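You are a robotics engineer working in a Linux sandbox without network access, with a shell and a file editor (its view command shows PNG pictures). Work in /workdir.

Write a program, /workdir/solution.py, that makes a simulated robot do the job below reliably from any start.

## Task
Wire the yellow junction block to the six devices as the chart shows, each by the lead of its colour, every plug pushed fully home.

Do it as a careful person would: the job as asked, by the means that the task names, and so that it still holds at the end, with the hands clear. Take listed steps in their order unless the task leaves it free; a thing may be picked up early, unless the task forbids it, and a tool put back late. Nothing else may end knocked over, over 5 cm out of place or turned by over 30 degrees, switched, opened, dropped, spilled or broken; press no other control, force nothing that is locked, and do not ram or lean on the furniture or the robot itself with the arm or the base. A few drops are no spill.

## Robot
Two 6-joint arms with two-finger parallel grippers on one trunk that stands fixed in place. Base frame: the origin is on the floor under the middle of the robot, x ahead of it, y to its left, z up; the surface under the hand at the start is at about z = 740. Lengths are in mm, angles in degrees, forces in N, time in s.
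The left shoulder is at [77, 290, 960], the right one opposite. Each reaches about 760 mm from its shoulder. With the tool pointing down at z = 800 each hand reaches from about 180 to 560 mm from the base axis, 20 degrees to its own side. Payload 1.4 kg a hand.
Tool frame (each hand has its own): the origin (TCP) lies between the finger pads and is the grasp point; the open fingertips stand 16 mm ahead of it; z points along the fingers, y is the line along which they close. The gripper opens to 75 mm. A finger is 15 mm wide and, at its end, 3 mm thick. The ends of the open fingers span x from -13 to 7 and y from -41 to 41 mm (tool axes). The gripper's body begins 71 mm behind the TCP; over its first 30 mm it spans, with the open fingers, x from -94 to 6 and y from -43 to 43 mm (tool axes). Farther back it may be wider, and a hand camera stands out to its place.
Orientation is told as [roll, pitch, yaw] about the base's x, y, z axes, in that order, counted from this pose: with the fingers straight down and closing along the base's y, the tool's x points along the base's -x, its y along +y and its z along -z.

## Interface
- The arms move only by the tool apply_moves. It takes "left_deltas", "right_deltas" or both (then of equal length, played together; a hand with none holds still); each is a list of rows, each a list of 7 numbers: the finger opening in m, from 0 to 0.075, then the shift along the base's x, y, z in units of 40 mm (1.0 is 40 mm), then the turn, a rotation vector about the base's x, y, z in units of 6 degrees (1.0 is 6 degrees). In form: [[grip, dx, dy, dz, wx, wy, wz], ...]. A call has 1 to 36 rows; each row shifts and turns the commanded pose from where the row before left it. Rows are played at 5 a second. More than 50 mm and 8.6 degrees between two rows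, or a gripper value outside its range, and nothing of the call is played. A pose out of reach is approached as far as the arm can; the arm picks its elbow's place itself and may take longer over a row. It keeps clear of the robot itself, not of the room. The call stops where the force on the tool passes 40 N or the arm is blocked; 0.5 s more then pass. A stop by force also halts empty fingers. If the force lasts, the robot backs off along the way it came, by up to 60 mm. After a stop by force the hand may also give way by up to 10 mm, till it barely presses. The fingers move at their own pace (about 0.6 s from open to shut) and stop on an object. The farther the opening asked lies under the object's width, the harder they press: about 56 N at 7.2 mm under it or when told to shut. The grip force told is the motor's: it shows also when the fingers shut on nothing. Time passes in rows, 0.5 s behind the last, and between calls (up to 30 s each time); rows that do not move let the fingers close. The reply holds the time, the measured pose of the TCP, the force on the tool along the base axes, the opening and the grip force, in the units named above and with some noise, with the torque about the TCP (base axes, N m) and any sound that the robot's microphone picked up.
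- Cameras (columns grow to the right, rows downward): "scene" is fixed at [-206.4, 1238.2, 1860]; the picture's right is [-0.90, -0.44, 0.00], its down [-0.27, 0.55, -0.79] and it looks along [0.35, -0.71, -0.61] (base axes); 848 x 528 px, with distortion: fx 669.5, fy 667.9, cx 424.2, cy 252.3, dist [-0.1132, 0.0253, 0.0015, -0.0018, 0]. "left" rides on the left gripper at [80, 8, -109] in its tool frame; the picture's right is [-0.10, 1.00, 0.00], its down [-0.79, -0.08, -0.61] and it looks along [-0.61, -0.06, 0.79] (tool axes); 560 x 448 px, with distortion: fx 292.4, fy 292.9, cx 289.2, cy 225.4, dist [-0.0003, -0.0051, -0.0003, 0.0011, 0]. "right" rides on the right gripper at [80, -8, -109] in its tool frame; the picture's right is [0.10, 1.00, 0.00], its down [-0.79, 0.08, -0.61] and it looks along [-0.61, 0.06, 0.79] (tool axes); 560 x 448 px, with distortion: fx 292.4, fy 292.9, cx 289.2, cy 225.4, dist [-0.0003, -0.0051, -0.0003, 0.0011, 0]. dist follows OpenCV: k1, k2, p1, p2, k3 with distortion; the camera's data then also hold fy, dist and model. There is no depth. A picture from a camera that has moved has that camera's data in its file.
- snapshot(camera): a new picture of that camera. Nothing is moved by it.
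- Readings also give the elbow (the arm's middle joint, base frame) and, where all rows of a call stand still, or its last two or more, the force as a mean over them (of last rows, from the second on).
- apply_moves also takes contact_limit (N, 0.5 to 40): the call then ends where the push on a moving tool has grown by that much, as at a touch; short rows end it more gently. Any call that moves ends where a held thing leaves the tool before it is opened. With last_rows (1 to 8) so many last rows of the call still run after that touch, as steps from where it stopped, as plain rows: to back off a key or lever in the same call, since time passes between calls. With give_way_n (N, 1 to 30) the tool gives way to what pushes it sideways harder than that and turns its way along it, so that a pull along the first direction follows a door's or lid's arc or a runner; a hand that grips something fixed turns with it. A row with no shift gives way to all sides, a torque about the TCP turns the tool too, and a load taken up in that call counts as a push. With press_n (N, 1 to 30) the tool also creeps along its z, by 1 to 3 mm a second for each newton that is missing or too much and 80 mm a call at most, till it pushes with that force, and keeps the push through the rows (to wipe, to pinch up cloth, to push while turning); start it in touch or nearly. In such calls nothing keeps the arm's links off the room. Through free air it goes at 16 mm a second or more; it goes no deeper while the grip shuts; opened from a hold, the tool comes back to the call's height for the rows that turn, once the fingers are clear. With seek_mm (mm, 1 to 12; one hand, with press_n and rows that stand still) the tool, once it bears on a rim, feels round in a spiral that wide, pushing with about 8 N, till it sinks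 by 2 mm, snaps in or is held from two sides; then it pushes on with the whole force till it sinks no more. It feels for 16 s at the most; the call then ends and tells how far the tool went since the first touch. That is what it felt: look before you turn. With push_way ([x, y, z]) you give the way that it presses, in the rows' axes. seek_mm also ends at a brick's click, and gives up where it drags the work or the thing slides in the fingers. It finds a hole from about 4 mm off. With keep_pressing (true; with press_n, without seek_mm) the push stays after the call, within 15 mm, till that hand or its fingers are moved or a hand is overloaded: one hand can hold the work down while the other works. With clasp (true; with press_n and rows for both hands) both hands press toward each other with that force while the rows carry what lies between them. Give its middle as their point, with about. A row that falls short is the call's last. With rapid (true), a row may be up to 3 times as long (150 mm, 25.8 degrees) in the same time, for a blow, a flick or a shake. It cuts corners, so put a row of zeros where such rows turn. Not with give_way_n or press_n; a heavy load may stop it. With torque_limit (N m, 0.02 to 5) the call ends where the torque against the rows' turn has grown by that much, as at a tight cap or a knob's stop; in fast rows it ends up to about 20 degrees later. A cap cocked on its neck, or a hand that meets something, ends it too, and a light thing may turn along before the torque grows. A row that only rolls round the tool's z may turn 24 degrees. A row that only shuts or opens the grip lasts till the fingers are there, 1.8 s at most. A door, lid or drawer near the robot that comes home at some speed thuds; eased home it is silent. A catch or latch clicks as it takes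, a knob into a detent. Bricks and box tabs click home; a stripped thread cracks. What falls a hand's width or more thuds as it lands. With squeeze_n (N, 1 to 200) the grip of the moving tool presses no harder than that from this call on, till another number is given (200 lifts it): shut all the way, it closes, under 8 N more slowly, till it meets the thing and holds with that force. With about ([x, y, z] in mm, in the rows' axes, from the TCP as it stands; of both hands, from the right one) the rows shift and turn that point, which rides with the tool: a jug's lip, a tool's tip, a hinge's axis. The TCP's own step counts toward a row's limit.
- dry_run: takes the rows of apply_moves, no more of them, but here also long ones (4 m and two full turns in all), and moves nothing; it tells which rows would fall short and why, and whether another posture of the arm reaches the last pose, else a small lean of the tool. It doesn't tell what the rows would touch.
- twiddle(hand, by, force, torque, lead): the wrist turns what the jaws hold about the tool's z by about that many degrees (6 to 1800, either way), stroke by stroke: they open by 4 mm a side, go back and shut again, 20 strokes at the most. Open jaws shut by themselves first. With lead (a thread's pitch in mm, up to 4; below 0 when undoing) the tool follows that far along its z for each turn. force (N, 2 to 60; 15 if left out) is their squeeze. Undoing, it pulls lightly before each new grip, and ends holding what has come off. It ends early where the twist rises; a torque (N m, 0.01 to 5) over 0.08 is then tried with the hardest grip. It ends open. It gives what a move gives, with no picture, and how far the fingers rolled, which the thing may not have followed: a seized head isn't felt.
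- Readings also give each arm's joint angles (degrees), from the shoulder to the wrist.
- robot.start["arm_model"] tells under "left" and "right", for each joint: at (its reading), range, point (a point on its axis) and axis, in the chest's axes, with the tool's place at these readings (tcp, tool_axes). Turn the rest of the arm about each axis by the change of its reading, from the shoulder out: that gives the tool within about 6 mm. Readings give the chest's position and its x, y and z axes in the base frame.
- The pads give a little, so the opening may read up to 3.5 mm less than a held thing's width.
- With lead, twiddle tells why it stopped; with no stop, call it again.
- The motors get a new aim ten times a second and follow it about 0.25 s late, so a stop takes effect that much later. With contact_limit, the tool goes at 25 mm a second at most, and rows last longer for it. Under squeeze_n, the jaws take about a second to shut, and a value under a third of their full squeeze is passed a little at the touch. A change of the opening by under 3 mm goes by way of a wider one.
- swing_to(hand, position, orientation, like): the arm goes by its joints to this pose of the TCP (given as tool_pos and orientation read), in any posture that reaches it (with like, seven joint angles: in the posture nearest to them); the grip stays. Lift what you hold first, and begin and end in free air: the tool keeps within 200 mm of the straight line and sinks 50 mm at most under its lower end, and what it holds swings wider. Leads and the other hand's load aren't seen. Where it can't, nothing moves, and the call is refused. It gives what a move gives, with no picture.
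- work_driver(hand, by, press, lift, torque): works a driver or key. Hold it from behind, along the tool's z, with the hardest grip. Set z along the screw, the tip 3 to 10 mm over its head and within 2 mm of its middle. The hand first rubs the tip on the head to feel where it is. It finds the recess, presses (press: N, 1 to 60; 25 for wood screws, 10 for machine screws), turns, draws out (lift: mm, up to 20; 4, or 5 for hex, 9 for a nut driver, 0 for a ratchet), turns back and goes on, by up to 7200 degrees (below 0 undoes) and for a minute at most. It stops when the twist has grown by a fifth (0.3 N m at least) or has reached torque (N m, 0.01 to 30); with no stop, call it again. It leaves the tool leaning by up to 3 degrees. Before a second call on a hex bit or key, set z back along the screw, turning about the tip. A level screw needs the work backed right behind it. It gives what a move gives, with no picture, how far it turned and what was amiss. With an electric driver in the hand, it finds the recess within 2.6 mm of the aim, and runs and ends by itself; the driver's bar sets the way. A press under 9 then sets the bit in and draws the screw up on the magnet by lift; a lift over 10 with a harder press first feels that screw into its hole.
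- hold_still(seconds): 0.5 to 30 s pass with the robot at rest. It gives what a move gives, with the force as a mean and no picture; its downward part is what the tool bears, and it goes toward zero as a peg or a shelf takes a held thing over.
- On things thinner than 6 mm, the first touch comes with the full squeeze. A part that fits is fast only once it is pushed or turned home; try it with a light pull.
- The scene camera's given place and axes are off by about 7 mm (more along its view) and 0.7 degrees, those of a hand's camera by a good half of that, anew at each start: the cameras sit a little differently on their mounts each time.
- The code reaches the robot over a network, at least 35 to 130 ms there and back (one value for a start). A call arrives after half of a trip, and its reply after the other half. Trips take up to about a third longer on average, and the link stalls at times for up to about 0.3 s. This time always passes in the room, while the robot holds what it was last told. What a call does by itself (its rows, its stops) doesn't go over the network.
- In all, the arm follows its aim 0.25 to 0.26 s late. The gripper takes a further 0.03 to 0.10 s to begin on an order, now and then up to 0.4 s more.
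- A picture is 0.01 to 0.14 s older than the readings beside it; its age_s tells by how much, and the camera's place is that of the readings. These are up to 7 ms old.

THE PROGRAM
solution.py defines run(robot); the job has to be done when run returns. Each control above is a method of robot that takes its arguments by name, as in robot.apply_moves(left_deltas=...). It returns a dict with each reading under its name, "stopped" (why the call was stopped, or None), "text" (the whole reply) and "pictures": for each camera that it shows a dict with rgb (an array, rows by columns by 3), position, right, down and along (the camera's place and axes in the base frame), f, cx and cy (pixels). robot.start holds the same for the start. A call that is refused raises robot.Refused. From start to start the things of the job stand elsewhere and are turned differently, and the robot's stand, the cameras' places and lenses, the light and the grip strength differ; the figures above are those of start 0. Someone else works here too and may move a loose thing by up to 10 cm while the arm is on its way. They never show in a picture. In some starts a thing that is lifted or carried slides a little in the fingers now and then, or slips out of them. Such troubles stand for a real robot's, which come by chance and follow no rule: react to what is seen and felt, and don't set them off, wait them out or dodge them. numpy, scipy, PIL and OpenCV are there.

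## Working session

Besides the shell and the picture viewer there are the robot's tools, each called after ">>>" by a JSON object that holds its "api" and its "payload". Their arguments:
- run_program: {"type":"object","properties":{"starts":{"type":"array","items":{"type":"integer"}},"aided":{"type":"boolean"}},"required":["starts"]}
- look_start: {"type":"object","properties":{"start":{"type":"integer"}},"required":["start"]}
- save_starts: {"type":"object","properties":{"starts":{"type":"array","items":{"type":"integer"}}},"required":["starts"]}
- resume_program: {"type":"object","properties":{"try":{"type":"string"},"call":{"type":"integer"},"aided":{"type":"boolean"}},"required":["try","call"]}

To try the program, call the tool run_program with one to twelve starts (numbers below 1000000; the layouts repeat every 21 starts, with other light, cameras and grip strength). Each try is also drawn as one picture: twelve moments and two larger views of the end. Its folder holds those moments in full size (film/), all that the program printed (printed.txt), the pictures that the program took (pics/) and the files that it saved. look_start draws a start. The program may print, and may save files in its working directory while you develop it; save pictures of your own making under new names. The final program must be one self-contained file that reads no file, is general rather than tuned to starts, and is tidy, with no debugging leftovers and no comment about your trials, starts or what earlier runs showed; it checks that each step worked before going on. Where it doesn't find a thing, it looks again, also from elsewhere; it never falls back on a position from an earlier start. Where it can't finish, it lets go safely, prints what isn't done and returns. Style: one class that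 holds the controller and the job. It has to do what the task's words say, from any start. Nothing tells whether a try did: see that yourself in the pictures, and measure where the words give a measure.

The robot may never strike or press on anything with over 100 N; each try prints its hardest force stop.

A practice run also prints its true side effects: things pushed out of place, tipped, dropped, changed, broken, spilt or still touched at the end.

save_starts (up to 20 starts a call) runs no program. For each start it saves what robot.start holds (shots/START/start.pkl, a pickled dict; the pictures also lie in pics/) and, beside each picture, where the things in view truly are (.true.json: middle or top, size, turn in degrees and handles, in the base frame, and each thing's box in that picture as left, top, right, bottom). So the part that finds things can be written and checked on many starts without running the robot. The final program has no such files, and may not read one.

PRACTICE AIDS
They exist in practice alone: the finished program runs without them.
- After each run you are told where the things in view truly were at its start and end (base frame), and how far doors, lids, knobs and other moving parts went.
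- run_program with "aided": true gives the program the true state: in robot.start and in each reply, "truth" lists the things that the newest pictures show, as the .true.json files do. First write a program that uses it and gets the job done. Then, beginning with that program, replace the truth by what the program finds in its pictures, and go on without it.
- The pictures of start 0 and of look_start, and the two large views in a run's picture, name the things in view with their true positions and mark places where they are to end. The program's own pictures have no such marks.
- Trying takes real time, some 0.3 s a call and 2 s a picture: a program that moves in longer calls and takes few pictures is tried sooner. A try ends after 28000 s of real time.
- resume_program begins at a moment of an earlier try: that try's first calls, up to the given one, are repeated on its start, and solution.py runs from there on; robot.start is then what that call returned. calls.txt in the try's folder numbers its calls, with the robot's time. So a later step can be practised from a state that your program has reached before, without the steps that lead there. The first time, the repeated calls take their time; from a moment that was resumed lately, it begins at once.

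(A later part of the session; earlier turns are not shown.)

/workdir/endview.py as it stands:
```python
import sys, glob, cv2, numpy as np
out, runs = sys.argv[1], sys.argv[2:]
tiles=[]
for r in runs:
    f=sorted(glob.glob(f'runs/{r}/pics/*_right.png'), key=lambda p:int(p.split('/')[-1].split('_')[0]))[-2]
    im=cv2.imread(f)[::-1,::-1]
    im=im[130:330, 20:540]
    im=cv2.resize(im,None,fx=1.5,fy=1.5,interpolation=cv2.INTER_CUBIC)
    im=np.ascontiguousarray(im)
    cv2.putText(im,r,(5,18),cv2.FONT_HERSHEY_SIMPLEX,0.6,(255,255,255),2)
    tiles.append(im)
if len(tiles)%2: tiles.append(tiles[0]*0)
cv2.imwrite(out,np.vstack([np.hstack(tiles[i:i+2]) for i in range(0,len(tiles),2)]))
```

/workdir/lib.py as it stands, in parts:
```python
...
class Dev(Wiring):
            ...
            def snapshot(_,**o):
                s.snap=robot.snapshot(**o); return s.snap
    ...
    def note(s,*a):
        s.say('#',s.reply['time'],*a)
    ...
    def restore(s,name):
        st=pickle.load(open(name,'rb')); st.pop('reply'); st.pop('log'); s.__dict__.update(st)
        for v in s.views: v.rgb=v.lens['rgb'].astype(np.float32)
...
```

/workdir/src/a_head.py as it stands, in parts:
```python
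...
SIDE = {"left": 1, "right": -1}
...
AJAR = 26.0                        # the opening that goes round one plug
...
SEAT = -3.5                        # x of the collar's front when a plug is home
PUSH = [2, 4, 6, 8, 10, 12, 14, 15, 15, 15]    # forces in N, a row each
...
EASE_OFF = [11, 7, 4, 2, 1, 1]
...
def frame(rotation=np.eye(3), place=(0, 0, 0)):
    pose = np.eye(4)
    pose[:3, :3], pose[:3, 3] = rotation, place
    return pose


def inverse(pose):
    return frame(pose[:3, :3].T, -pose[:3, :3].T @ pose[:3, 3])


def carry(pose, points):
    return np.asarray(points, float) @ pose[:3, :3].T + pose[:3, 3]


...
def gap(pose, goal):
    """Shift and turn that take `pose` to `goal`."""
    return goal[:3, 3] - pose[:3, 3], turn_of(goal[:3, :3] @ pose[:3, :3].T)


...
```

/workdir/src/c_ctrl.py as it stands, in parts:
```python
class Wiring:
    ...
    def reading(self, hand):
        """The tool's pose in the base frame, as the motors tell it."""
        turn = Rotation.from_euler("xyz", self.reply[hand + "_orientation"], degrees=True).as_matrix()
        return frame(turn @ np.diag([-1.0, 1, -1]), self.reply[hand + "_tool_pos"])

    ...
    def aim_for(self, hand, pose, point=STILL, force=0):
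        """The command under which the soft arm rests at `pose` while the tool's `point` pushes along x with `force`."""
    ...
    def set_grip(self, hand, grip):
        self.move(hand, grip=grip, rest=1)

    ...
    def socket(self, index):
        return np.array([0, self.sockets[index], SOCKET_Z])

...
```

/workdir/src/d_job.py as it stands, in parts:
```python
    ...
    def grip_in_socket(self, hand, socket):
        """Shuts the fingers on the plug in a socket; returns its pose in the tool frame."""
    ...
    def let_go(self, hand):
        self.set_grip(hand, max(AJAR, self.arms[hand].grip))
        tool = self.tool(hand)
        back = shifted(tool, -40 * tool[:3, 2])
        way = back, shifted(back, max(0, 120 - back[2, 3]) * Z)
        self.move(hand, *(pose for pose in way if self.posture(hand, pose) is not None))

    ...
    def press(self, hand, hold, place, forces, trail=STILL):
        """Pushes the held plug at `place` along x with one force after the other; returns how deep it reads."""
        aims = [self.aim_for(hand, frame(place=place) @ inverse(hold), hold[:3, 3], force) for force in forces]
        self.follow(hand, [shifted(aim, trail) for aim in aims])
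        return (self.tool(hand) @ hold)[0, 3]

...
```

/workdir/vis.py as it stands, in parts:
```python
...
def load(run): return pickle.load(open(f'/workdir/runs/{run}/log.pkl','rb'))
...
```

View /workdir/tmp/end022.png

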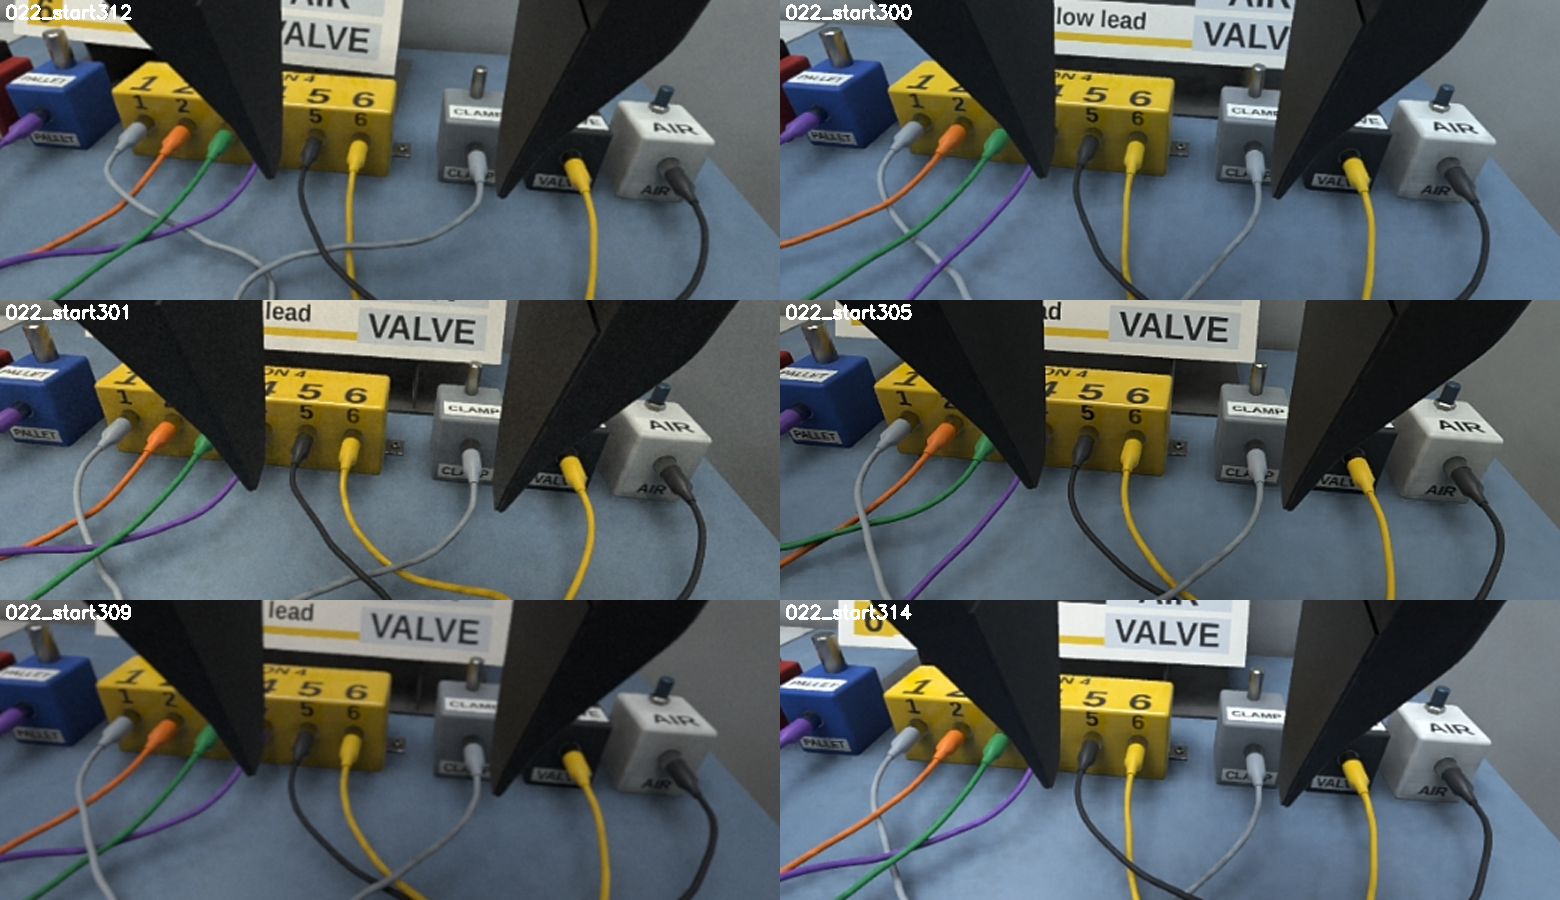

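>>> {"api": "run_program", "payload": {"starts": [420,423,425,429,434,439]}}

```text
start 420: the program ran to its end; ended at 1078 s after 488 calls; force stops 0; side effects: none; picture: runs/023_start420/film.png
truly, at the start (base frame, mm): grey lead middle [290.0, -1.0, 744.0]; grey plug middle [369.0, 116.0, 747.0], turned -56.0 degrees; grey plug middle [440.0, 10.0, 747.0], turned -68.0 degrees; orange lead middle [320.0, 251.0, 743.0]; orange plug middle [457.0, 271.0, 747.0], turned -99.0 degrees; orange plug middle [444.0, 188.0, 747.0], turned -99.0 degrees; green lead middle [322.0, -350.0, 743.0]; green plug middle [429.0, -262.0, 747.0], turned -68.0 degrees; green plug middle [460.0, -340.0, 747.0], turned -68.0 degrees; purple lead middle [297.0, 360.0, 743.0]; purple plug middle [430.0, 399.0, 747.0], turned -91.0 degrees; purple plug middle [428.0, 315.0, 747.0], turned -91.0 degrees; black lead middle [331.0, 100.0, 743.0]; black plug middle [464.0, 136.0, 747.0], turned -90.0 degrees; black plug middle [463.0, 52.0, 747.0], turned -93.0 degrees; yellow lead middle [343.0, -107.0, 743.0]
truly, at the end (base frame, mm): grey lead middle [407.0, -28.0, 766.0]; grey plug middle [514.0, -166.0, 780.0], turned 89.0 degrees; grey plug middle [514.0, 120.0, 780.0], turned -90.0 degrees; orange lead middle [406.0, 231.0, 762.0]; orange plug middle [514.0, 82.0, 780.0], turned -90.0 degrees; orange plug middle [514.0, 370.0, 780.0], turned 90.0 degrees; green lead middle [396.0, 165.0, 765.0]; green plug middle [514.0, 293.0, 781.0], turned -89.0 degrees; green plug middle [514.0, 44.0, 780.0], turned -90.0 degrees; purple lead middle [391.0, 112.0, 760.0]; purple plug middle [514.0, 216.0, 780.0], turned -90.0 degrees; purple plug middle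 [514.0, 6.0, 780.0], turned -91.0 degrees; black lead middle [407.0, -180.0, 765.0]; black plug middle [513.0, -320.0, 779.0], turned 92.0 degrees; black plug middle [514.0, -32.0, 780.0], turned -90.0 degrees; yellow lead middle [388.0, -156.0, 757.0]
All six leads are plugged in.

start 423: the program ran to its end; ended at 1088 s after 502 calls; force stops 0; side effects: none; picture: runs/023_start423/film.png
truly, at the start (base frame, mm): grey lead middle [267.0, 6.0, 744.0]; grey plug middle [390.0, 69.0, 747.0], turned -80.0 degrees; grey plug middle [404.0, -14.0, 747.0], turned -80.0 degrees; orange lead middle [286.0, 269.0, 743.0]; orange plug middle [422.0, 296.0, 747.0], turned -96.0 degrees; orange plug middle [413.0, 213.0, 747.0], turned -96.0 degrees; green lead middle [349.0, -338.0, 743.0]; green plug middle [467.0, -264.0, 747.0], turned -76.0 degrees; green plug middle [488.0, -346.0, 747.0], turned -76.0 degrees; purple lead middle [348.0, 372.0, 743.0]; purple plug middle [475.0, 428.0, 747.0], turned -84.0 degrees; purple plug middle [484.0, 344.0, 747.0], turned -84.0 degrees; black lead middle [349.0, 64.0, 743.0]; black plug middle [482.0, 102.0, 747.0], turned -91.0 degrees; black plug middle [480.0, 18.0, 747.0], turned -92.0 degrees; yellow lead middle [289.0, -146.0, 743.0]
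truly, at the end (base frame, mm): grey lead middle [403.0, -23.0, 760.0]; grey plug middle [514.0, 120.0, 780.0], turned -90.0 degrees; grey plug middle [514.0, -166.0, 780.0], turned -90.0 degrees; orange lead middle [408.0, 232.0, 761.0]; orange plug middle [513.0, 82.0, 779.0], turned -89.0 degrees; orange plug middle [514.0, 370.0, 780.0], turned 90.0 degrees; green lead middle [420.0, 166.0, 768.0]; green plug middle [514.0, 44.0, 780.0], turned -90.0 degrees; green plug middle [514.0, 293.0, 780.0], turned -90.0 degrees; purple lead middle [391.0, 110.0, 757.0]; purple plug middle [514.0, 215.0, 780.0], turned -89.0 degrees; purple plug middle [514.0, 6.0, 780.0], turned -90.0 degrees; black lead middle [404.0, -174.0, 756.0]; black plug middle [514.0, -32.0, 780.0], turned -90.0 degrees; black plug middle [513.0, -320.0, 778.0], turned -90.0 degrees; yellow lead middle [391.0, -164.0, 771.0]
Trying again: the lead has slipped out of the right hand.
All six leads are plugged in.

start 425: the program ran to its end; ended at 1334 s after 575 calls; force stops 0; side effects: none; picture: runs/023_start425/film.png
truly, at the start (base frame, mm): grey lead middle [335.0, -91.0, 743.0]; grey plug middle [445.0, -6.0, 747.0], turned -70.0 degrees; grey plug middle [474.0, -85.0, 747.0], turned -70.0 degrees; orange lead middle [285.0, 168.0, 743.0]; orange plug middle [423.0, 184.0, 747.0], turned -101.0 degrees; orange plug middle [407.0, 101.0, 747.0], turned -101.0 degrees; green lead middle [283.0, -275.0, 743.0]; green plug middle [419.0, -287.0, 747.0], turned -113.0 degrees; green plug middle [391.0, -363.0, 747.0], turned -110.0 degrees; purple lead middle [270.0, 335.0, 743.0]; purple plug middle [385.0, 413.0, 747.0], turned -73.0 degrees; purple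 plug middle [409.0, 332.0, 747.0], turned -73.0 degrees; black lead middle [276.0, 103.0, 744.0]; black plug middle [410.0, 137.0, 747.0], turned -93.0 degrees; black plug middle [406.0, 53.0, 747.0], turned -93.0 degrees; yellow lead middle [286.0, -193.0, 745.0]
truly, at the end (base frame, mm): grey lead middle [403.0, -24.0, 761.0]; grey plug middle [514.0, 120.0, 780.0], turned -90.0 degrees; grey plug middle [514.0, -166.0, 780.0], turned -90.0 degrees; orange lead middle [404.0, 226.0, 760.0]; orange plug middle [514.0, 370.0, 780.0], turned -90.0 degrees; orange plug middle [514.0, 82.0, 780.0], turned -90.0 degrees; green lead middle [396.0, 163.0, 762.0]; green plug middle [514.0, 293.0, 780.0], turned -90.0 degrees; green plug middle [514.0, 44.0, 780.0], turned -90.0 degrees; purple lead middle [399.0, 122.0, 767.0]; purple plug middle [514.0, 6.0, 780.0], turned -90.0 degrees; purple plug middle [514.0, 216.0, 780.0], turned 90.0 degrees; black lead middle [411.0, -167.0, 763.0]; black plug middle [514.0, -320.0, 780.0], turned -90.0 degrees; black plug middle [514.0, -32.0, 780.0], turned 89.0 degrees; yellow lead middle [392.0, -165.0, 771.0]
Trying again: the right fingers did not get a clean hold.
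All six leads are plugged in.

start 429: the program ran to its end; ended at 1117 s after 535 calls; force stops 0; side effects: none; picture: runs/023_start429/film.png
truly, at the start (base frame, mm): grey lead middle [282.0, -62.0, 744.0]; grey plug middle [406.0, -1.0, 747.0], turned -82.0 degrees; grey plug middle [419.0, -84.0, 747.0], turned -82.0 degrees; orange lead middle [262.0, 207.0, 744.0]; orange plug middle [376.0, 284.0, 747.0], turned -74.0 degrees; orange plug middle [401.0, 203.0, 747.0], turned -74.0 degrees; green lead middle [329.0, -267.0, 744.0]; green plug middle [460.0, -284.0, 747.0], turned -118.0 degrees; green plug middle [438.0, -363.0, 747.0], turned -114.0 degrees; purple lead middle [338.0, 283.0, 743.0]; purple plug middle [452.0, 362.0, 747.0], turned -73.0 degrees; purple plug middle [477.0, 282.0, 747.0], turned -73.0 degrees; black lead middle [263.0, 8.0, 743.0]; black plug middle [400.0, 39.0, 747.0], turned -96.0 degrees; black plug middle [389.0, -47.0, 747.0], turned -90.0 degrees; yellow lead middle [294.0, -164.0, 745.0]
truly, at the end (base frame, mm): grey lead middle [408.0, -18.0, 762.0]; grey plug middle [514.0, -166.0, 780.0], turned -90.0 degrees; grey plug middle [514.0, 120.0, 780.0], turned 90.0 degrees; orange lead middle [407.0, 229.0, 767.0]; orange plug middle [514.0, 82.0, 780.0], turned -90.0 degrees; orange plug middle [514.0, 370.0, 780.0], turned 90.0 degrees; green lead middle [410.0, 177.0, 778.0]; green plug middle [514.0, 293.0, 780.0], turned 91.0 degrees; green plug middle [514.0, 44.0, 780.0], turned 90.0 degrees; purple lead middle [392.0, 113.0, 757.0]; purple plug middle [514.0, 216.0, 780.0], turned -90.0 degrees; purple plug middle [514.0, 6.0, 780.0], turned -90.0 degrees; black lead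 middle [404.0, -176.0, 760.0]; black plug middle [514.0, -32.0, 780.0], turned -90.0 degrees; black plug middle [514.0, -320.0, 780.0], turned -90.0 degrees; yellow lead middle [387.0, -157.0, 760.0]
Trying again: the right fingers did not get a clean hold.
Trying again: the lead has slipped out of the left hand.
All six leads are plugged in.

start 434: the program ran to its end; ended at 1010 s after 459 calls; force stops 0; side effects: none; picture: runs/023_start434/film.png
truly, at the start (base frame, mm): grey lead middle [327.0, -66.0, 743.0]; grey plug middle [456.0, -15.0, 747.0], turned -86.0 degrees; grey plug middle [462.0, -99.0, 747.0], turned -86.0 degrees; orange lead middle [251.0, 286.0, 743.0]; orange plug middle [384.0, 246.0, 747.0], turned -124.0 degrees; orange plug middle [336.0, 176.0, 747.0], turned -124.0 degrees; green lead middle [284.0, -331.0, 743.0]; green plug middle [411.0, -276.0, 747.0], turned -84.0 degrees; green plug middle [420.0, -360.0, 747.0], turned -84.0 degrees; purple lead middle [288.0, 403.0, 743.0]; purple plug middle [425.0, 425.0, 747.0], turned -98.0 degrees; purple plug middle [412.0, 342.0, 747.0], turned -98.0 degrees; black lead middle [340.0, 54.0, 743.0]; black plug middle [470.0, 102.0, 747.0], turned -87.0 degrees; black plug middle [474.0, 18.0, 747.0], turned -87.0 degrees; yellow lead middle [299.0, -216.0, 743.0]
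truly, at the end (base frame, mm): grey lead middle [403.0, -23.0, 760.0]; grey plug middle [514.0, 120.0, 780.0], turned -90.0 degrees; grey plug middle [514.0, -166.0, 780.0], turned -91.0 degrees; orange lead middle [404.0, 226.0, 758.0]; orange plug middle [514.0, 370.0, 780.0], turned -90.0 degrees; orange plug middle [514.0, 82.0, 780.0], turned -90.0 degrees; green lead middle [396.0, 163.0, 761.0]; green plug middle [514.0, 293.0, 780.0], turned -90.0 degrees; green plug middle [514.0, 44.0, 779.0], turned -90.0 degrees; purple lead middle [398.0, 124.0, 769.0]; purple plug middle [514.0, 6.0, 780.0], turned -91.0 degrees; purple plug middle [514.0, 216.0, 780.0], turned 90.0 degrees; black lead middle [403.0, -176.0, 763.0]; black plug middle [514.0, -32.0, 780.0], turned -90.0 degrees; black plug middle [514.0, -320.0, 780.0], turned -91.0 degrees; yellow lead middle [409.0, -156.0, 759.0]
All six leads are plugged in.

start 439: the program ran to its end; ended at 998 s after 470 calls; force stops 0; side effects: none; picture: runs/023_start439/film.png
truly, at the start (base frame, mm): grey lead middle [332.0, -36.0, 743.0]; grey plug middle [467.0, -4.0, 747.0], turned -94.0 degrees; grey plug middle [461.0, -88.0, 747.0], turned -95.0 degrees; orange lead middle [302.0, 187.0, 743.0]; orange plug middle [407.0, 277.0, 747.0], turned -67.0 degrees; orange plug middle [440.0, 200.0, 747.0], turned -67.0 degrees; green lead middle [288.0, -302.0, 743.0]; green plug middle [423.0, -273.0, 747.0], turned -95.0 degrees; green plug middle [416.0, -356.0, 747.0], turned -95.0 degrees; purple lead middle [353.0, 360.0, 743.0]; purple plug middle [483.0, 408.0, 747.0], turned -87.0 degrees; purple plug middle [487.0, 324.0, 747.0], turned -87.0 degrees; black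 lead middle [272.0, 55.0, 743.0]; black plug middle [393.0, 123.0, 747.0], turned -78.0 degrees; black plug middle [410.0, 40.0, 747.0], turned -78.0 degrees; yellow lead middle [313.0, -200.0, 743.0]
truly, at the end (base frame, mm): grey lead middle [410.0, -21.0, 769.0]; grey plug middle [514.0, -166.0, 780.0], turned -90.0 degrees; grey plug middle [513.0, 119.0, 779.0], turned -86.0 degrees; orange lead middle [404.0, 226.0, 758.0]; orange plug middle [514.0, 369.0, 780.0], turned -89.0 degrees; orange plug middle [514.0, 82.0, 780.0], turned -90.0 degrees; green lead middle [396.0, 162.0, 762.0]; green plug middle [514.0, 293.0, 780.0], turned -89.0 degrees; green plug middle [514.0, 44.0, 780.0], turned -90.0 degrees; purple lead middle [398.0, 122.0, 770.0]; purple plug middle [514.0, 6.0, 780.0], turned -90.0 degrees; purple plug middle [514.0, 215.0, 780.0], turned 90.0 degrees; black lead middle [407.0, -180.0, 765.0]; black plug middle [514.0, -320.0, 780.0], turned 90.0 degrees; black plug middle [514.0, -32.0, 780.0], turned -90.0 degrees; yellow lead middle [391.0, -167.0, 772.0]
All six leads are plugged in.
```

```bash
cd /workdir && python3 endview.py tmp/end023.png 023_start420 023_start423 023_start425 023_start429 023_start434 023_start439; cat runs/023_start423/printed.txt; cat runs/023_start429/printed.txt; head -5 runs/023_start423/calls.txt
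```

```text
Trying again: the lead has slipped out of the right hand.
All six leads are plugged in.
Trying again: the right fingers did not get a clean hold.
Trying again: the lead has slipped out of the left hand.
All six leads are plugged in.
1 2.0 s apply_moves
2 4.5 s apply_moves
3 7.3 s apply_moves
4 7.4 s snapshot
5 9.9 s apply_moves
```

View /workdir/tmp/end023.png

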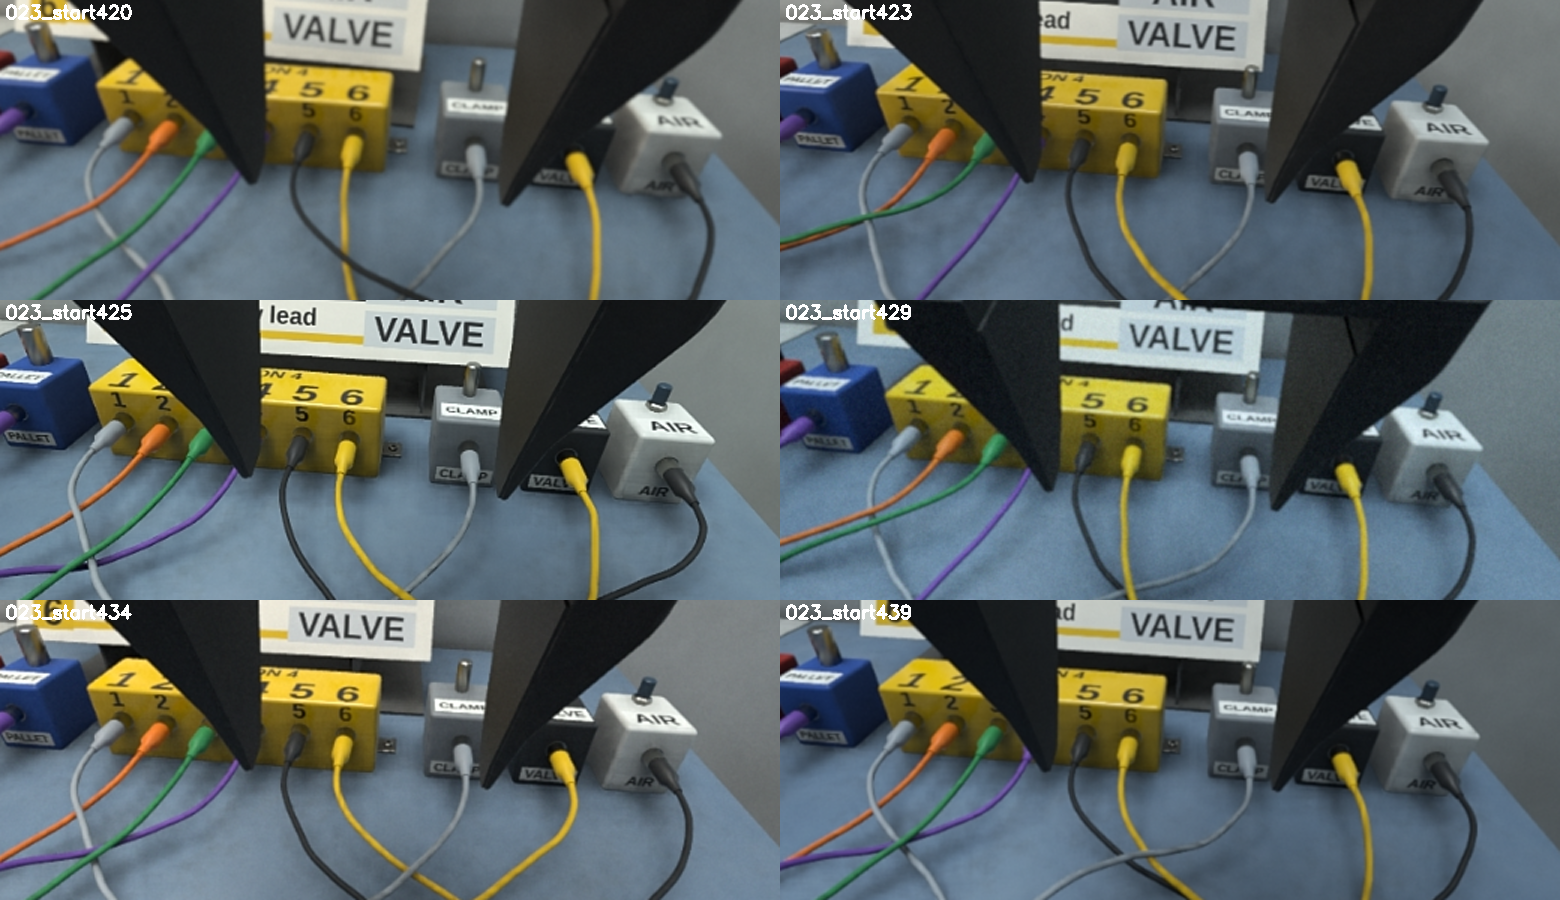

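```bash
cd /workdir && cp solution.py solution_final_v1.py && cat build.sh final.py && cat src/dev.py && cat exp.py && cat ed.py && cat lg.sh
```

```text
cd /workdir; cat src/a_*.py $(ls src/b_*.py 2>/dev/null) src/c_*.py $(ls src/d_*.py 2>/dev/null) src/dev.py > lib.py; cat lib.py exp.py > solution.py; python3 -m py_compile solution.py
import re,ast
text=''.join(open(f'/workdir/src/{n}.py').read() for n in ('a_head','b_plug','b_zchart','c_ctrl','d_job'))
text=''.join(l for l in text.splitlines(True) if not re.match(r'\s*self\.(note|check)\(',l))
text=text.rstrip('\n')+'\n\n\ndef run(robot):\n    Wiring(robot).work()\n'
open('/workdir/solution.py','w').write(text)
tree=ast.parse(text)
for n,l in enumerate(text.split('\n'),1):
    if len(l)>120: print('long',n,len(l),l.strip()[:70])
names=[n.id for n in ast.walk(tree) if isinstance(n,ast.Name) and isinstance(n.ctx,ast.Load)]
attrs=[n.attr for n in ast.walk(tree) if isinstance(n,ast.Attribute) and isinstance(n.ctx,ast.Load)]
for n in tree.body:
    own=[]
    if isinstance(n,(ast.Import,ast.ImportFrom)): own=[a.asname or a.name for a in n.names]
    elif isinstance(n,ast.Assign): own=[x.id for t in n.targets for x in ast.walk(t) if isinstance(x,ast.Name)]
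    elif isinstance(n,(ast.FunctionDef,ast.ClassDef)): own=[n.name]
    for o in own:
        if o not in names and o!='run': print('unused',o)
    if isinstance(n,ast.ClassDef):
        for f in n.body:
            if isinstance(f,ast.FunctionDef) and f.name not in attrs and f.name!='__init__': print('unused method',f.name)
for f in ast.walk(tree):
    if isinstance(f,ast.FunctionDef):
        st={n.id for n in ast.walk(f) if isinstance(n,ast.Name) and isinstance(n.ctx,ast.Store)}|{a.arg for a in f.args.args}
        ld={n.id for n in ast.walk(f) if isinstance(n,ast.Name) and isinstance(n.ctx,ast.Load)}
        for u in st-ld-{'_','self'}: print('unused local',f.name,u)
import builtins
glob={'run'}|set(dir(builtins))
for n in ast.walk(tree):
    if isinstance(n,(ast.Import,ast.ImportFrom)): glob|={a.asname or a.name for a in n.names}
    if isinstance(n,ast.Name) and isinstance(n.ctx,ast.Store): glob.add(n.id)
    if isinstance(n,(ast.FunctionDef,ast.ClassDef)): glob.add(n.name)
    if isinstance(n,ast.arg): glob.add(n.arg)
    if isinstance(n,ast.ExceptHandler): glob.add(n.name)
print('undefined',set(names)-glob)
selfattrs={n.attr for n in ast.walk(tree) if isinstance(n,ast.Attribute) and isinstance(n.value,ast.Name) and n.value.id=='self' and isinstance(n.ctx,ast.Load)}
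known={n.attr for n in ast.walk(tree) if isinstance(n,ast.Attribute) and isinstance(n.ctx,ast.Store)}|glob
print('unknown attrs',selfattrs-known, 'lines',text.count('\n'))


import pickle, time
SPY=False
class Dev(Wiring):
    def __init__(s, robot):
        s.log=[]; s.out=open('dev.txt','w')
        s.aided='truth' in robot.start
        class R:
            def __getattr__(_,k): return getattr(robot,k)
            def snapshot(_,**o):
                s.snap=robot.snapshot(**o); return s.snap
        super().__init__(R())
    def say(s,*a):
        print(*a,file=s.out,flush=True)
    def play(s, h, rows, **o):
        r=super().play(h,rows,**o); R=s.reply
        T=s.tool(h); e=gap(s.reading(h),s.arms[h].aim)
        s.say('  t',R['time'],h[0],'n',len(rows),o,'tcp',T[:3,3].round(1),'lag',e[0].round(1),'F',R[h+'_contact_force'],'w',R[h+'_width'],R[h+'_grip_force'],(R['stopped'] or '')[:110], *[l for l in s.heard.split('\n') if not l.startswith(('left_','right_','chest','time','left joints','right joints','stopped'))])
        return r
    def look(s,h,tag=''):
        v=super().look(h); v.tag=tag; v.time=s.reply['time']
        v.truth=None
        s.log.append(SimpleNamespace(**{**v.__dict__,'rgb':None,'lens':{k:x for k,x in v.lens.items() if k!='rgb'}})); s.say('LOOK',len(s.log)-1,h,tag)
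        return v
    def truth(s):
        r=s.robot.snapshot(camera='scene'); out=[]
        for t in r.get('truth',[]):
            if 'plug' in t['name']:
                out.append((t['name'].split()[0],carry(inverse(s.station),t['centre']),t['yaw']+90-heading(s.station[:3,0]),t['tilt']))
        return out
    def note(s,*a):
        s.say('#',s.reply['time'],*a)
    def check(s,h,hold,colour,tag):
        if not (s.aided and SPY): return
        v=s.look(h,tag+' '+colour); v.hold=hold; v.colour=colour
        c=carry(s.tool(h)@hold,-18*X)
        tr=[(n,p,y,t) for n,p,y,t in s.truths(v) if n==colour and np.linalg.norm(p-c)<40]
        v.truth=tr; v.model=c
        s.say('#   ',tag,'model',c.round(1),'truth',[(p.round(1).tolist(),round(y),t) for n,p,y,t in tr])
    def spy(s,colour,h,tag,n=1):
        if not s.aided: return
        for k in range(n):
            s.robot.snapshot(camera='scene'); T=s.tool(h)[:3,3]
            s.say('#   ',tag,'tcp',T.round(),[(p.round().tolist(),round(y),t) for n_,p,y,t in s.truths(None) if n_==colour and np.linalg.norm(p-T)>60])
            if k<n-1: s.go_by(h,STILL,2)
    def truths(s,v):
        return [(t['name'].split()[0],carry(inverse(s.station),t['centre']),t['yaw']+90-heading(s.station[:3,0]),t['tilt']) for t in s.snap.get('truth',[]) if 'plug' in t['name']]
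    def dump(s,name='log.pkl'):
        st={k:v for k,v in s.__dict__.items() if k not in('robot','out','reply','log','views','snap','sights','aided','popped','heard')}
        def slim(v):
            d=dict(v.__dict__); d['rgb']=None; return SimpleNamespace(**d)
        st['views']=[slim(v) for v in s.views]; st['log']=[slim(v) for v in s.log]
        st['reply']={k:v for k,v in s.reply.items() if k!='pictures'}
        pickle.dump(st,open(name,'wb'))
    def restore(s,name):
        st=pickle.load(open(name,'rb')); st.pop('reply'); st.pop('log'); s.__dict__.update(st)
        for v in s.views: v.rgb=v.lens['rgb'].astype(np.float32)
    def report(s):
        s.say('station',s.station[:3,3].round(1),round(heading(s.station[:3,0]),2),'sag',s.sag.round(2),'sockets',np.round(s.sockets,1))
        for h,a in s.arms.items(): s.say(h,a.offsets.round(2),a.mount_error.round(2),None if a.fingertips is None else a.fingertips[2].round(1).tolist())
        s.say('views',[(len(v.sockets),round(float(np.abs(project(v.lens,s.camera(v),[s.socket(k) for k in v.sockets])-list(v.sockets.values())).max()),1)) for v in s.views])
np.set_printoptions(suppress=True,linewidth=200)
RESUME=None
STRESS=True
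class Run(Dev):
    def prepare(s):
        if s.robot.start['time']>1:
            s.restore(RESUME)
            for h in SIDE: s.arms[h].aim=s.reading(h)
        else:
            super().prepare(); s.report(); s.dump('cal.pkl')
        s.rng=np.random.default_rng(int(abs(sum(s.robot.start['left_tool_pos']))*10)); s.drops=1*STRESS
    def go(s,hand,*poses,**o):
        if s.__dict__.get('drops') and s.holding(hand) and o.get('step') in (48,12,20) and s.rng.random()<.12:
            s.drops-=1; s.note('TROUBLE drop',o.get('step')); s.set_grip(hand,20); s.move(hand,rest=5); s.check_hold(hand)
        return super().go(hand,*poses,**o)
    def plug_in(s,hand,hold,socket):
        if STRESS and s.rng.random()<.25:
            e=s.rng.choice([-1,1])*s.rng.uniform(6,12); s.note('TROUBLE tilt error',round(e,1)); hold=tilted(hold,e)
        return super().plug_in(hand,hold,socket)
    def push(s,hand,hold,place):
        ok=super().push(hand,hold,place)
        if ok and STRESS and s.rng.random()<.25:
            f=s.rng.uniform(6,8.5); d=s.press(hand,hold,place,[-2,-4,-f,-f,-f,-5,-3,-2]); s.note('TROUBLE drawn back',round(f,1),d.round(1),'pop' in s.heard)
        return ok
def run(robot):
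    d=Run(robot)
    try: d.work()
    finally: d.dump()
import re
def sub(f,a,b,n=1):
    s=open(f).read(); assert s.count(a)==n,(f,a,s.count(a)); open(f,'w').write(s.replace(a,b))
def cut(f,a,b,new):
    s=open(f).read(); i=s.index(a); j=s.index(b,i+1); open(f,'w').write(s[:i]+new+s[j:])
A,B,C,D='src/a_head.py','src/b_plug.py','src/c_ctrl.py','src/d_job.py'
grep '^#' runs/$1/dev.txt | grep -E "${2:-job|TROUBLE|touch|push|socket|hover}" | sed 's/np.float64//g' | cut -c3-${3:-140}
```

```bash
cd /workdir && grep -n "def press_home" -A22 src/d_job.py; grep -n "def grip_in_socket" -A16 src/d_job.py; grep -n "def let_go" -A10 src/d_job.py;  ls runs/021_start203; grep -n -i "press_home\|advance\|firm" runs/021_start203/dev.txt | head -40
```

```text
340:    def press_home(self, hand, socket):
341-        """Takes a plug squarely and presses it, for a tug at its lead may have drawn it back unheard.
342-
343-        It is fully home once it neither snaps nor goes any deeper.
344-        """
345-        hold = self.grip_in_socket(hand, socket)
346-        place = self.socket(socket) + SEAT * X
347-        trail = gap(self.aim_for(hand, frame(place=place) @ inverse(hold)), self.arms[hand].aim)[0]
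348-        before = (self.tool(hand) @ hold)[0, 3]
349-        advance = self.press(hand, hold, place, PUSH + EASE_OFF, trail) - before
350-        self.note('push home', socket, advance.round(1), 'snap' in self.heard)
351-        if advance < 2 and "snap" not in self.heard:
352-            self.firm.add(socket)
353-        self.let_go(hand)
354-
355-    # ------------------------------------------------------------ choosing what to do
356-
357-    def tried(self, what, place):
358-        """How often something has been tried near a place."""
359-        return sum(own == what and np.linalg.norm(spot[:2] - place[:2]) < 25 for own, spot in self.tries)
360-
361-    def landing(self, hand, colour):
362-        """The socket for the held plug and the way down that leave the other plug best placed; or None."""
185:    def grip_in_socket(self, hand, socket):
186-        """Shuts the fingers on the plug in a socket; returns its pose in the tool frame."""
187-        hold = held(LEAN)
188-        pose = frame(place=self.socket(socket) + SEAT * X) @ inverse(hold)
189-        self.go(hand, shifted(pose, (-40, 0, 90)), shifted(pose, (-10, 0, 30)), grip=AJAR, rest=1)
190-        self.move(hand, pose, step=4, contact_limit=9, rest=2)
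191-        if np.linalg.norm(gap(self.tool(hand), pose)[0]) > 6:
192-            raise Trouble(f"something is in the way of the {hand} fingers")
193-        self.settle(hand, pose)
194-        self.shut_on(hand, PLUG_WIDTHS)
195-        return hold
196-
197-    def take_from_socket(self, job):
198-        hold = self.grip_in_socket(job.hand, job.source)
199-        self.pull_out(job.hand, hold, self.socket(job.source))
200-        self.pushed.remove(job.source)
201-        self.home.remove(job.source)
251:    def let_go(self, hand):
252-        self.set_grip(hand, max(AJAR, self.arms[hand].grip))
253-        tool = self.tool(hand)
254-        back = shifted(tool, -40 * tool[:3, 2])
255-        way = back, shifted(back, max(0, 120 - back[2, 3]) * Z)
256-        self.move(hand, *(pose for pose in way if self.posture(hand, pose) is not None))
257-
258-    # ------------------------------------------------------------ plugging in
259-
260-    def socket_seen(self, hand, hold, socket):
261-        """Brings the held plug before a socket; returns where the hand's camera sees that."""
cal.pkl
calls.txt
dev.txt
film
film.png
log.pkl
pics
printed.txt
solution.py
```

```bash
cd /workdir && ls shots | head -3; f=$(ls shots/*/pics/*scene*.true.json | head -1); python3 -c "
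import json,sys
d=json.load(open('$f'))
d=d if isinstance(d,list) else d.get('things',d)
for t in d[:4]: print(t)
"; for r in runs/021_*; do echo $r $(tail -1 $r/calls.txt); grep 'push home' $r/dev.txt | cut -d' ' -f5- | tr '\n' ';'; echo; done; grep -B12 -A4 'push home 0' runs/021_start203/dev.txt | cut -c1-220
```

```text
0
1
10
{'name': 'grey lead', 'centre': [290.0, -1.0, 744.0], 'corners': [[241.0, -65.0, 742.0], [417.0, 1.0, 747.0], [349.0, 102.0, 747.0], [207.0, -23.0, 742.0]], 'top_z': 747.0, 'box': [417, 263, 484, 295]}
{'name': 'grey plug', 'centre': [370.0, 116.0, 747.0], 'size': [14.0, 14.0, 54.0], 'yaw': -56.0, 'tilt': 89, 'foot_top_z': [740.0, 754.0], 'box': [402, 291, 424, 298]}
{'name': 'grey plug', 'centre': [440.0, 10.0, 747.0], 'size': [14.0, 14.0, 54.0], 'yaw': -68.0, 'tilt': 90, 'foot_top_z': [740.0, 754.0], 'box': [397, 260, 417, 266]}
{'name': 'orange lead', 'centre': [320.0, 250.0, 743.0], 'corners': [[419.0, 192.0, 747.0], [432.0, 275.0, 747.0], [245.0, 293.0, 742.0], [244.0, 226.0, 742.0]], 'top_z': 747.0, 'box': [360, 307, 442, 360]}
runs/021_start190 493 1036.7 s snapshot
2 -2.9 False;1 -2.8 False;0 -3.1 False;8 -3.3 False;6 -0.5 False;11 -2.5 False;10 -3.6 False;7 -3.5 False;9 -3.7 False;5 -3.9 False;4 -2.7 False;3 -2.4 False;
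runs/021_start193 542 1199.6 s snapshot
2 -3.8 False;1 -3.0 False;0 -3.5 False;7 -2.3 False;6 -2.8 False;11 -2.1 False;10 -2.8 False;8 -3.2 False;9 -2.7 False;5 -3.1 False;4 -2.9 False;3 -3.2 False;
runs/021_start194 557 1220.9 s snapshot
2 -4.5 False;1 -3.8 False;0 -4.7 False;8 -4.0 False;7 -4.4 False;11 -4.9 False;10 -2.1 False;6 -2.3 False;9 -2.6 False;5 -3.1 False;4 -2.0 False;3 -1.7 False;
runs/021_start197 607 1349.6 s snapshot
2 -3.3 False;1 -3.8 False;0 -2.8 False;6 -0.5 False;7 -4.1 False;11 -3.6 False;10 -4.0 False;8 -3.7 False;9 -3.8 False;5 -3.0 False;4 -2.7 False;3 -1.8 False;
runs/021_start203 520 1175.7 s snapshot
2 -1.4 False;1 -2.7 False;0 -2.9 False;7 -2.4 False;8 -1.9 False;11 -1.0 False;10 -3.2 False;6 -4.0 False;9 -3.4 False;5 -3.7 False;4 -4.0 False;3 -3.4 False;
runs/021_start207 503 1096.3 s snapshot
2 -3.3 False;1 -3.2 False;0 -2.5 False;8 -3.0 False;6 -1.8 False;11 -2.0 False;10 -2.7 False;7 -2.9 False;9 -2.8 False;5 -3.0 False;4 -0.1 False;3 -1.9 False;
# 1020.1 width 12.2
  t 1024.0 l n 16 {} tcp [-28.5  59.2  51.4] lag [ 5.  -3.3  0.6] F [-2.3, 0.6, 0.4] w 12.2 55.6 
# 1024.0 push home 1 -2.7 False
  t 1024.8 l n 1 {} tcp [-23.8  56.3  52.4] lag [ 0.2 -0.4 -0.7] F [3.8, -2.4, -1.6] w 26.3 0.1 
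  t 1026.2 l n 4 {} tcp [-38.7  56.6 120.3] lag [-2.6 -0.  -0.4] F [0.2, 0.7, -1.5] w 26.3 0.1 
  t 1028.0 l n 6 {} tcp [-39.7  95.7  83.5] lag [ 0.3 -0.7 -2.9] F [-3.9, 2.0, 0.8] w 26.3 0.1 
  t 1030.8 l n 10 {'contact_limit': 9} tcp [-27.8  95.2  52.9] lag [-1.6 -0.2 -2.4] F [-1.9, -0.1, 1.4] w 26.3 0.1 
  t 1032.0 l n 3 {} tcp [-28.   95.2  51.6] lag [-1.8 -0.4 -2.8] F [0.0, -0.1, 0.4] w 26.3 0.1 
  t 1033.2 l n 3 {} tcp [-28.4  95.   50.2] lag [-1.8 -0.3 -2.2] F [0.7, -0.6, 0.8] w 26.3 0.1 
  t 1034.2 l n 1 {} tcp [-29.3  96.3  50.3] lag [-0.9 -1.6 -2.2] F [-0.6, -0.2, 1.8] w 12.6 56.4 
# 1034.2 width 12.6
  t 1038.0 l n 16 {} tcp [-28.8  96.6  50.3] lag [ 4.8 -3.2  0.1] F [-3.0, 0.5, -0.8] w 12.6 55.8 
# 1038.0 push home 0 -2.9 False
  t 1039.1 l n 1 {} tcp [-25.4  95.2  51.1] lag [ 1.4 -1.8 -0.8] F [-2.2, 0.9, -0.5] w 25.6 0.0 
  t 1040.5 l n 4 {} tcp [-42.2  96.  119.8] lag [-0.7 -0.9  0.2] F [1.4, -0.1, -1.7] w 25.6 0.0 
  t 1042.7 l n 8 {} tcp [-38.9 191.4  82.7] lag [-0.5  0.5 -2.1] F [-2.2, 0.4, -0.3] w 25.6 0.1 
  t 1045.3 l n 10 {'contact_limit': 9} tcp [-27.4 192.6  52.7] lag [-2.  -0.7 -2.2] F [-2.5, -0.1, 0.8] w 25.6 0.1 
```

```bash
cd /workdir && cp exp.py exp_stress.py && cat > exp.py <<'EOF'
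RESUME='/workdir/runs/021_start203/log.pkl'
class Run(Dev):
    def tr(s,h,k,tag):
        r=s.robot.snapshot(camera=h)
        c=carry(s.station,s.socket(k))
        out=[(t['name'],t['centre'],t['yaw'],t['tilt'],t['foot_top_z']) for t in r.get('truth',[]) if 'plug' in t['name'] and abs(t['centre'][1]-c[1])<15]
        snd=[l for l in s.heard.split('\n') if 'sound' in l or 'snap' in l or 'pop' in l]
        s.note('T',k,tag,out,snd)
    def work(s):
        s.restore(RESUME)
        for h in SIDE: s.arms[h].aim=s.reading(h)
        s.note(s.wanted,np.round(s.sockets),s.station[:3,3])
        h='right'
        r=s.robot.snapshot(camera='scene')
        s.note([t['name'] for t in r['truth']])
        for t in r['truth']: s.note(t)
        ks=[k for k in range(6,12) if s.wanted[k] in ('black','grey')]
        for k in ks:
            place=s.socket(k)+SEAT*X
            for pull in (0,4,6,8,10,12):
                hold=s.grip_in_socket(h,k); s.tr(h,k,'gripped')
                trail=gap(s.aim_for(h,frame(place=place)@inverse(hold)),s.arms[h].aim)[0]
                d=s.press(h,hold,place,PUSH,trail); s.tr(h,k,f'pushed {d:.1f}')
                d=s.press(h,hold,place,EASE_OFF,trail); s.tr(h,k,f'eased {d:.1f}')
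                out=False
                if pull:
                    for f in range(2,pull+1,2):
                        d=s.press(h,hold,place,[-f+1,-f,-f],trail); s.tr(h,k,f'pull {f} {d:.1f}')
                        if 'pop' in s.heard: out=True; break
                    if out:
                        d=s.press(h,hold,place,[-2]+PUSH+EASE_OFF,trail); s.tr(h,k,f'back {d:.1f}')
                    else:
                        d=s.press(h,hold,place,[-pull/2,-2,-1],trail); s.tr(h,k,f'slack {d:.1f}')
                s.set_grip(h,AJAR); s.tr(h,k,'opened')
                s.let_go(h); s.tr(h,k,'away')
                if out: break
def run(robot):
    Run(robot).work()
EOF
sh build.sh
```

```text
(no output)
```

>>> {"api": "resume_program", "payload": {"try": "021_start203", "call": 520, "aided": true}}

```text
start 203: the program ran to its end; ended at 1370 s after 195 calls; force stops 0; side effects: none; picture: runs/024_start203/film.png
truly, at the start (base frame, mm): grey lead middle [327.0, -66.0, 743.0]; grey plug middle [456.0, -15.0, 747.0], turned -86.0 degrees; grey plug middle [462.0, -99.0, 747.0], turned -86.0 degrees; orange lead middle [251.0, 286.0, 743.0]; orange plug middle [384.0, 246.0, 747.0], turned -124.0 degrees; orange plug middle [336.0, 176.0, 747.0], turned -124.0 degrees; green lead middle [284.0, -331.0, 743.0]; green plug middle [411.0, -276.0, 747.0], turned -84.0 degrees; green plug middle [420.0, -360.0, 747.0], turned -84.0 degrees; purple lead middle [288.0, 403.0, 743.0]; purple plug middle [425.0, 425.0, 747.0], turned -98.0 degrees; purple plug middle [412.0, 342.0, 747.0], turned -98.0 degrees; black lead middle [340.0, 54.0, 743.0]; black plug middle [470.0, 102.0, 747.0], turned -87.0 degrees; black plug middle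 [474.0, 18.0, 747.0], turned -87.0 degrees; yellow lead middle [299.0, -216.0, 743.0]
truly, at the end (base frame, mm): grey lead middle [403.0, -23.0, 760.0]; grey plug middle [514.0, 120.0, 780.0], turned -90.0 degrees; grey plug middle [514.0, -166.0, 780.0], turned -91.0 degrees; orange lead middle [407.0, 230.0, 760.0]; orange plug middle [514.0, 82.0, 780.0], turned -90.0 degrees; orange plug middle [514.0, 370.0, 780.0], turned 89.0 degrees; green lead middle [395.0, 168.0, 765.0]; green plug middle [514.0, 293.0, 780.0], turned -89.0 degrees; green plug middle [514.0, 44.0, 780.0], turned -90.0 degrees; purple lead middle [391.0, 111.0, 761.0]; purple plug middle [514.0, 216.0, 780.0], turned -90.0 degrees; purple plug middle [514.0, 6.0, 780.0], turned -91.0 degrees; black lead middle [403.0, -173.0, 761.0]; black plug middle [514.0, -32.0, 780.0], turned -90.0 degrees; black plug middle [514.0, -320.0, 780.0], turned -91.0 degrees; yellow lead middle [406.0, -167.0, 768.0]
```

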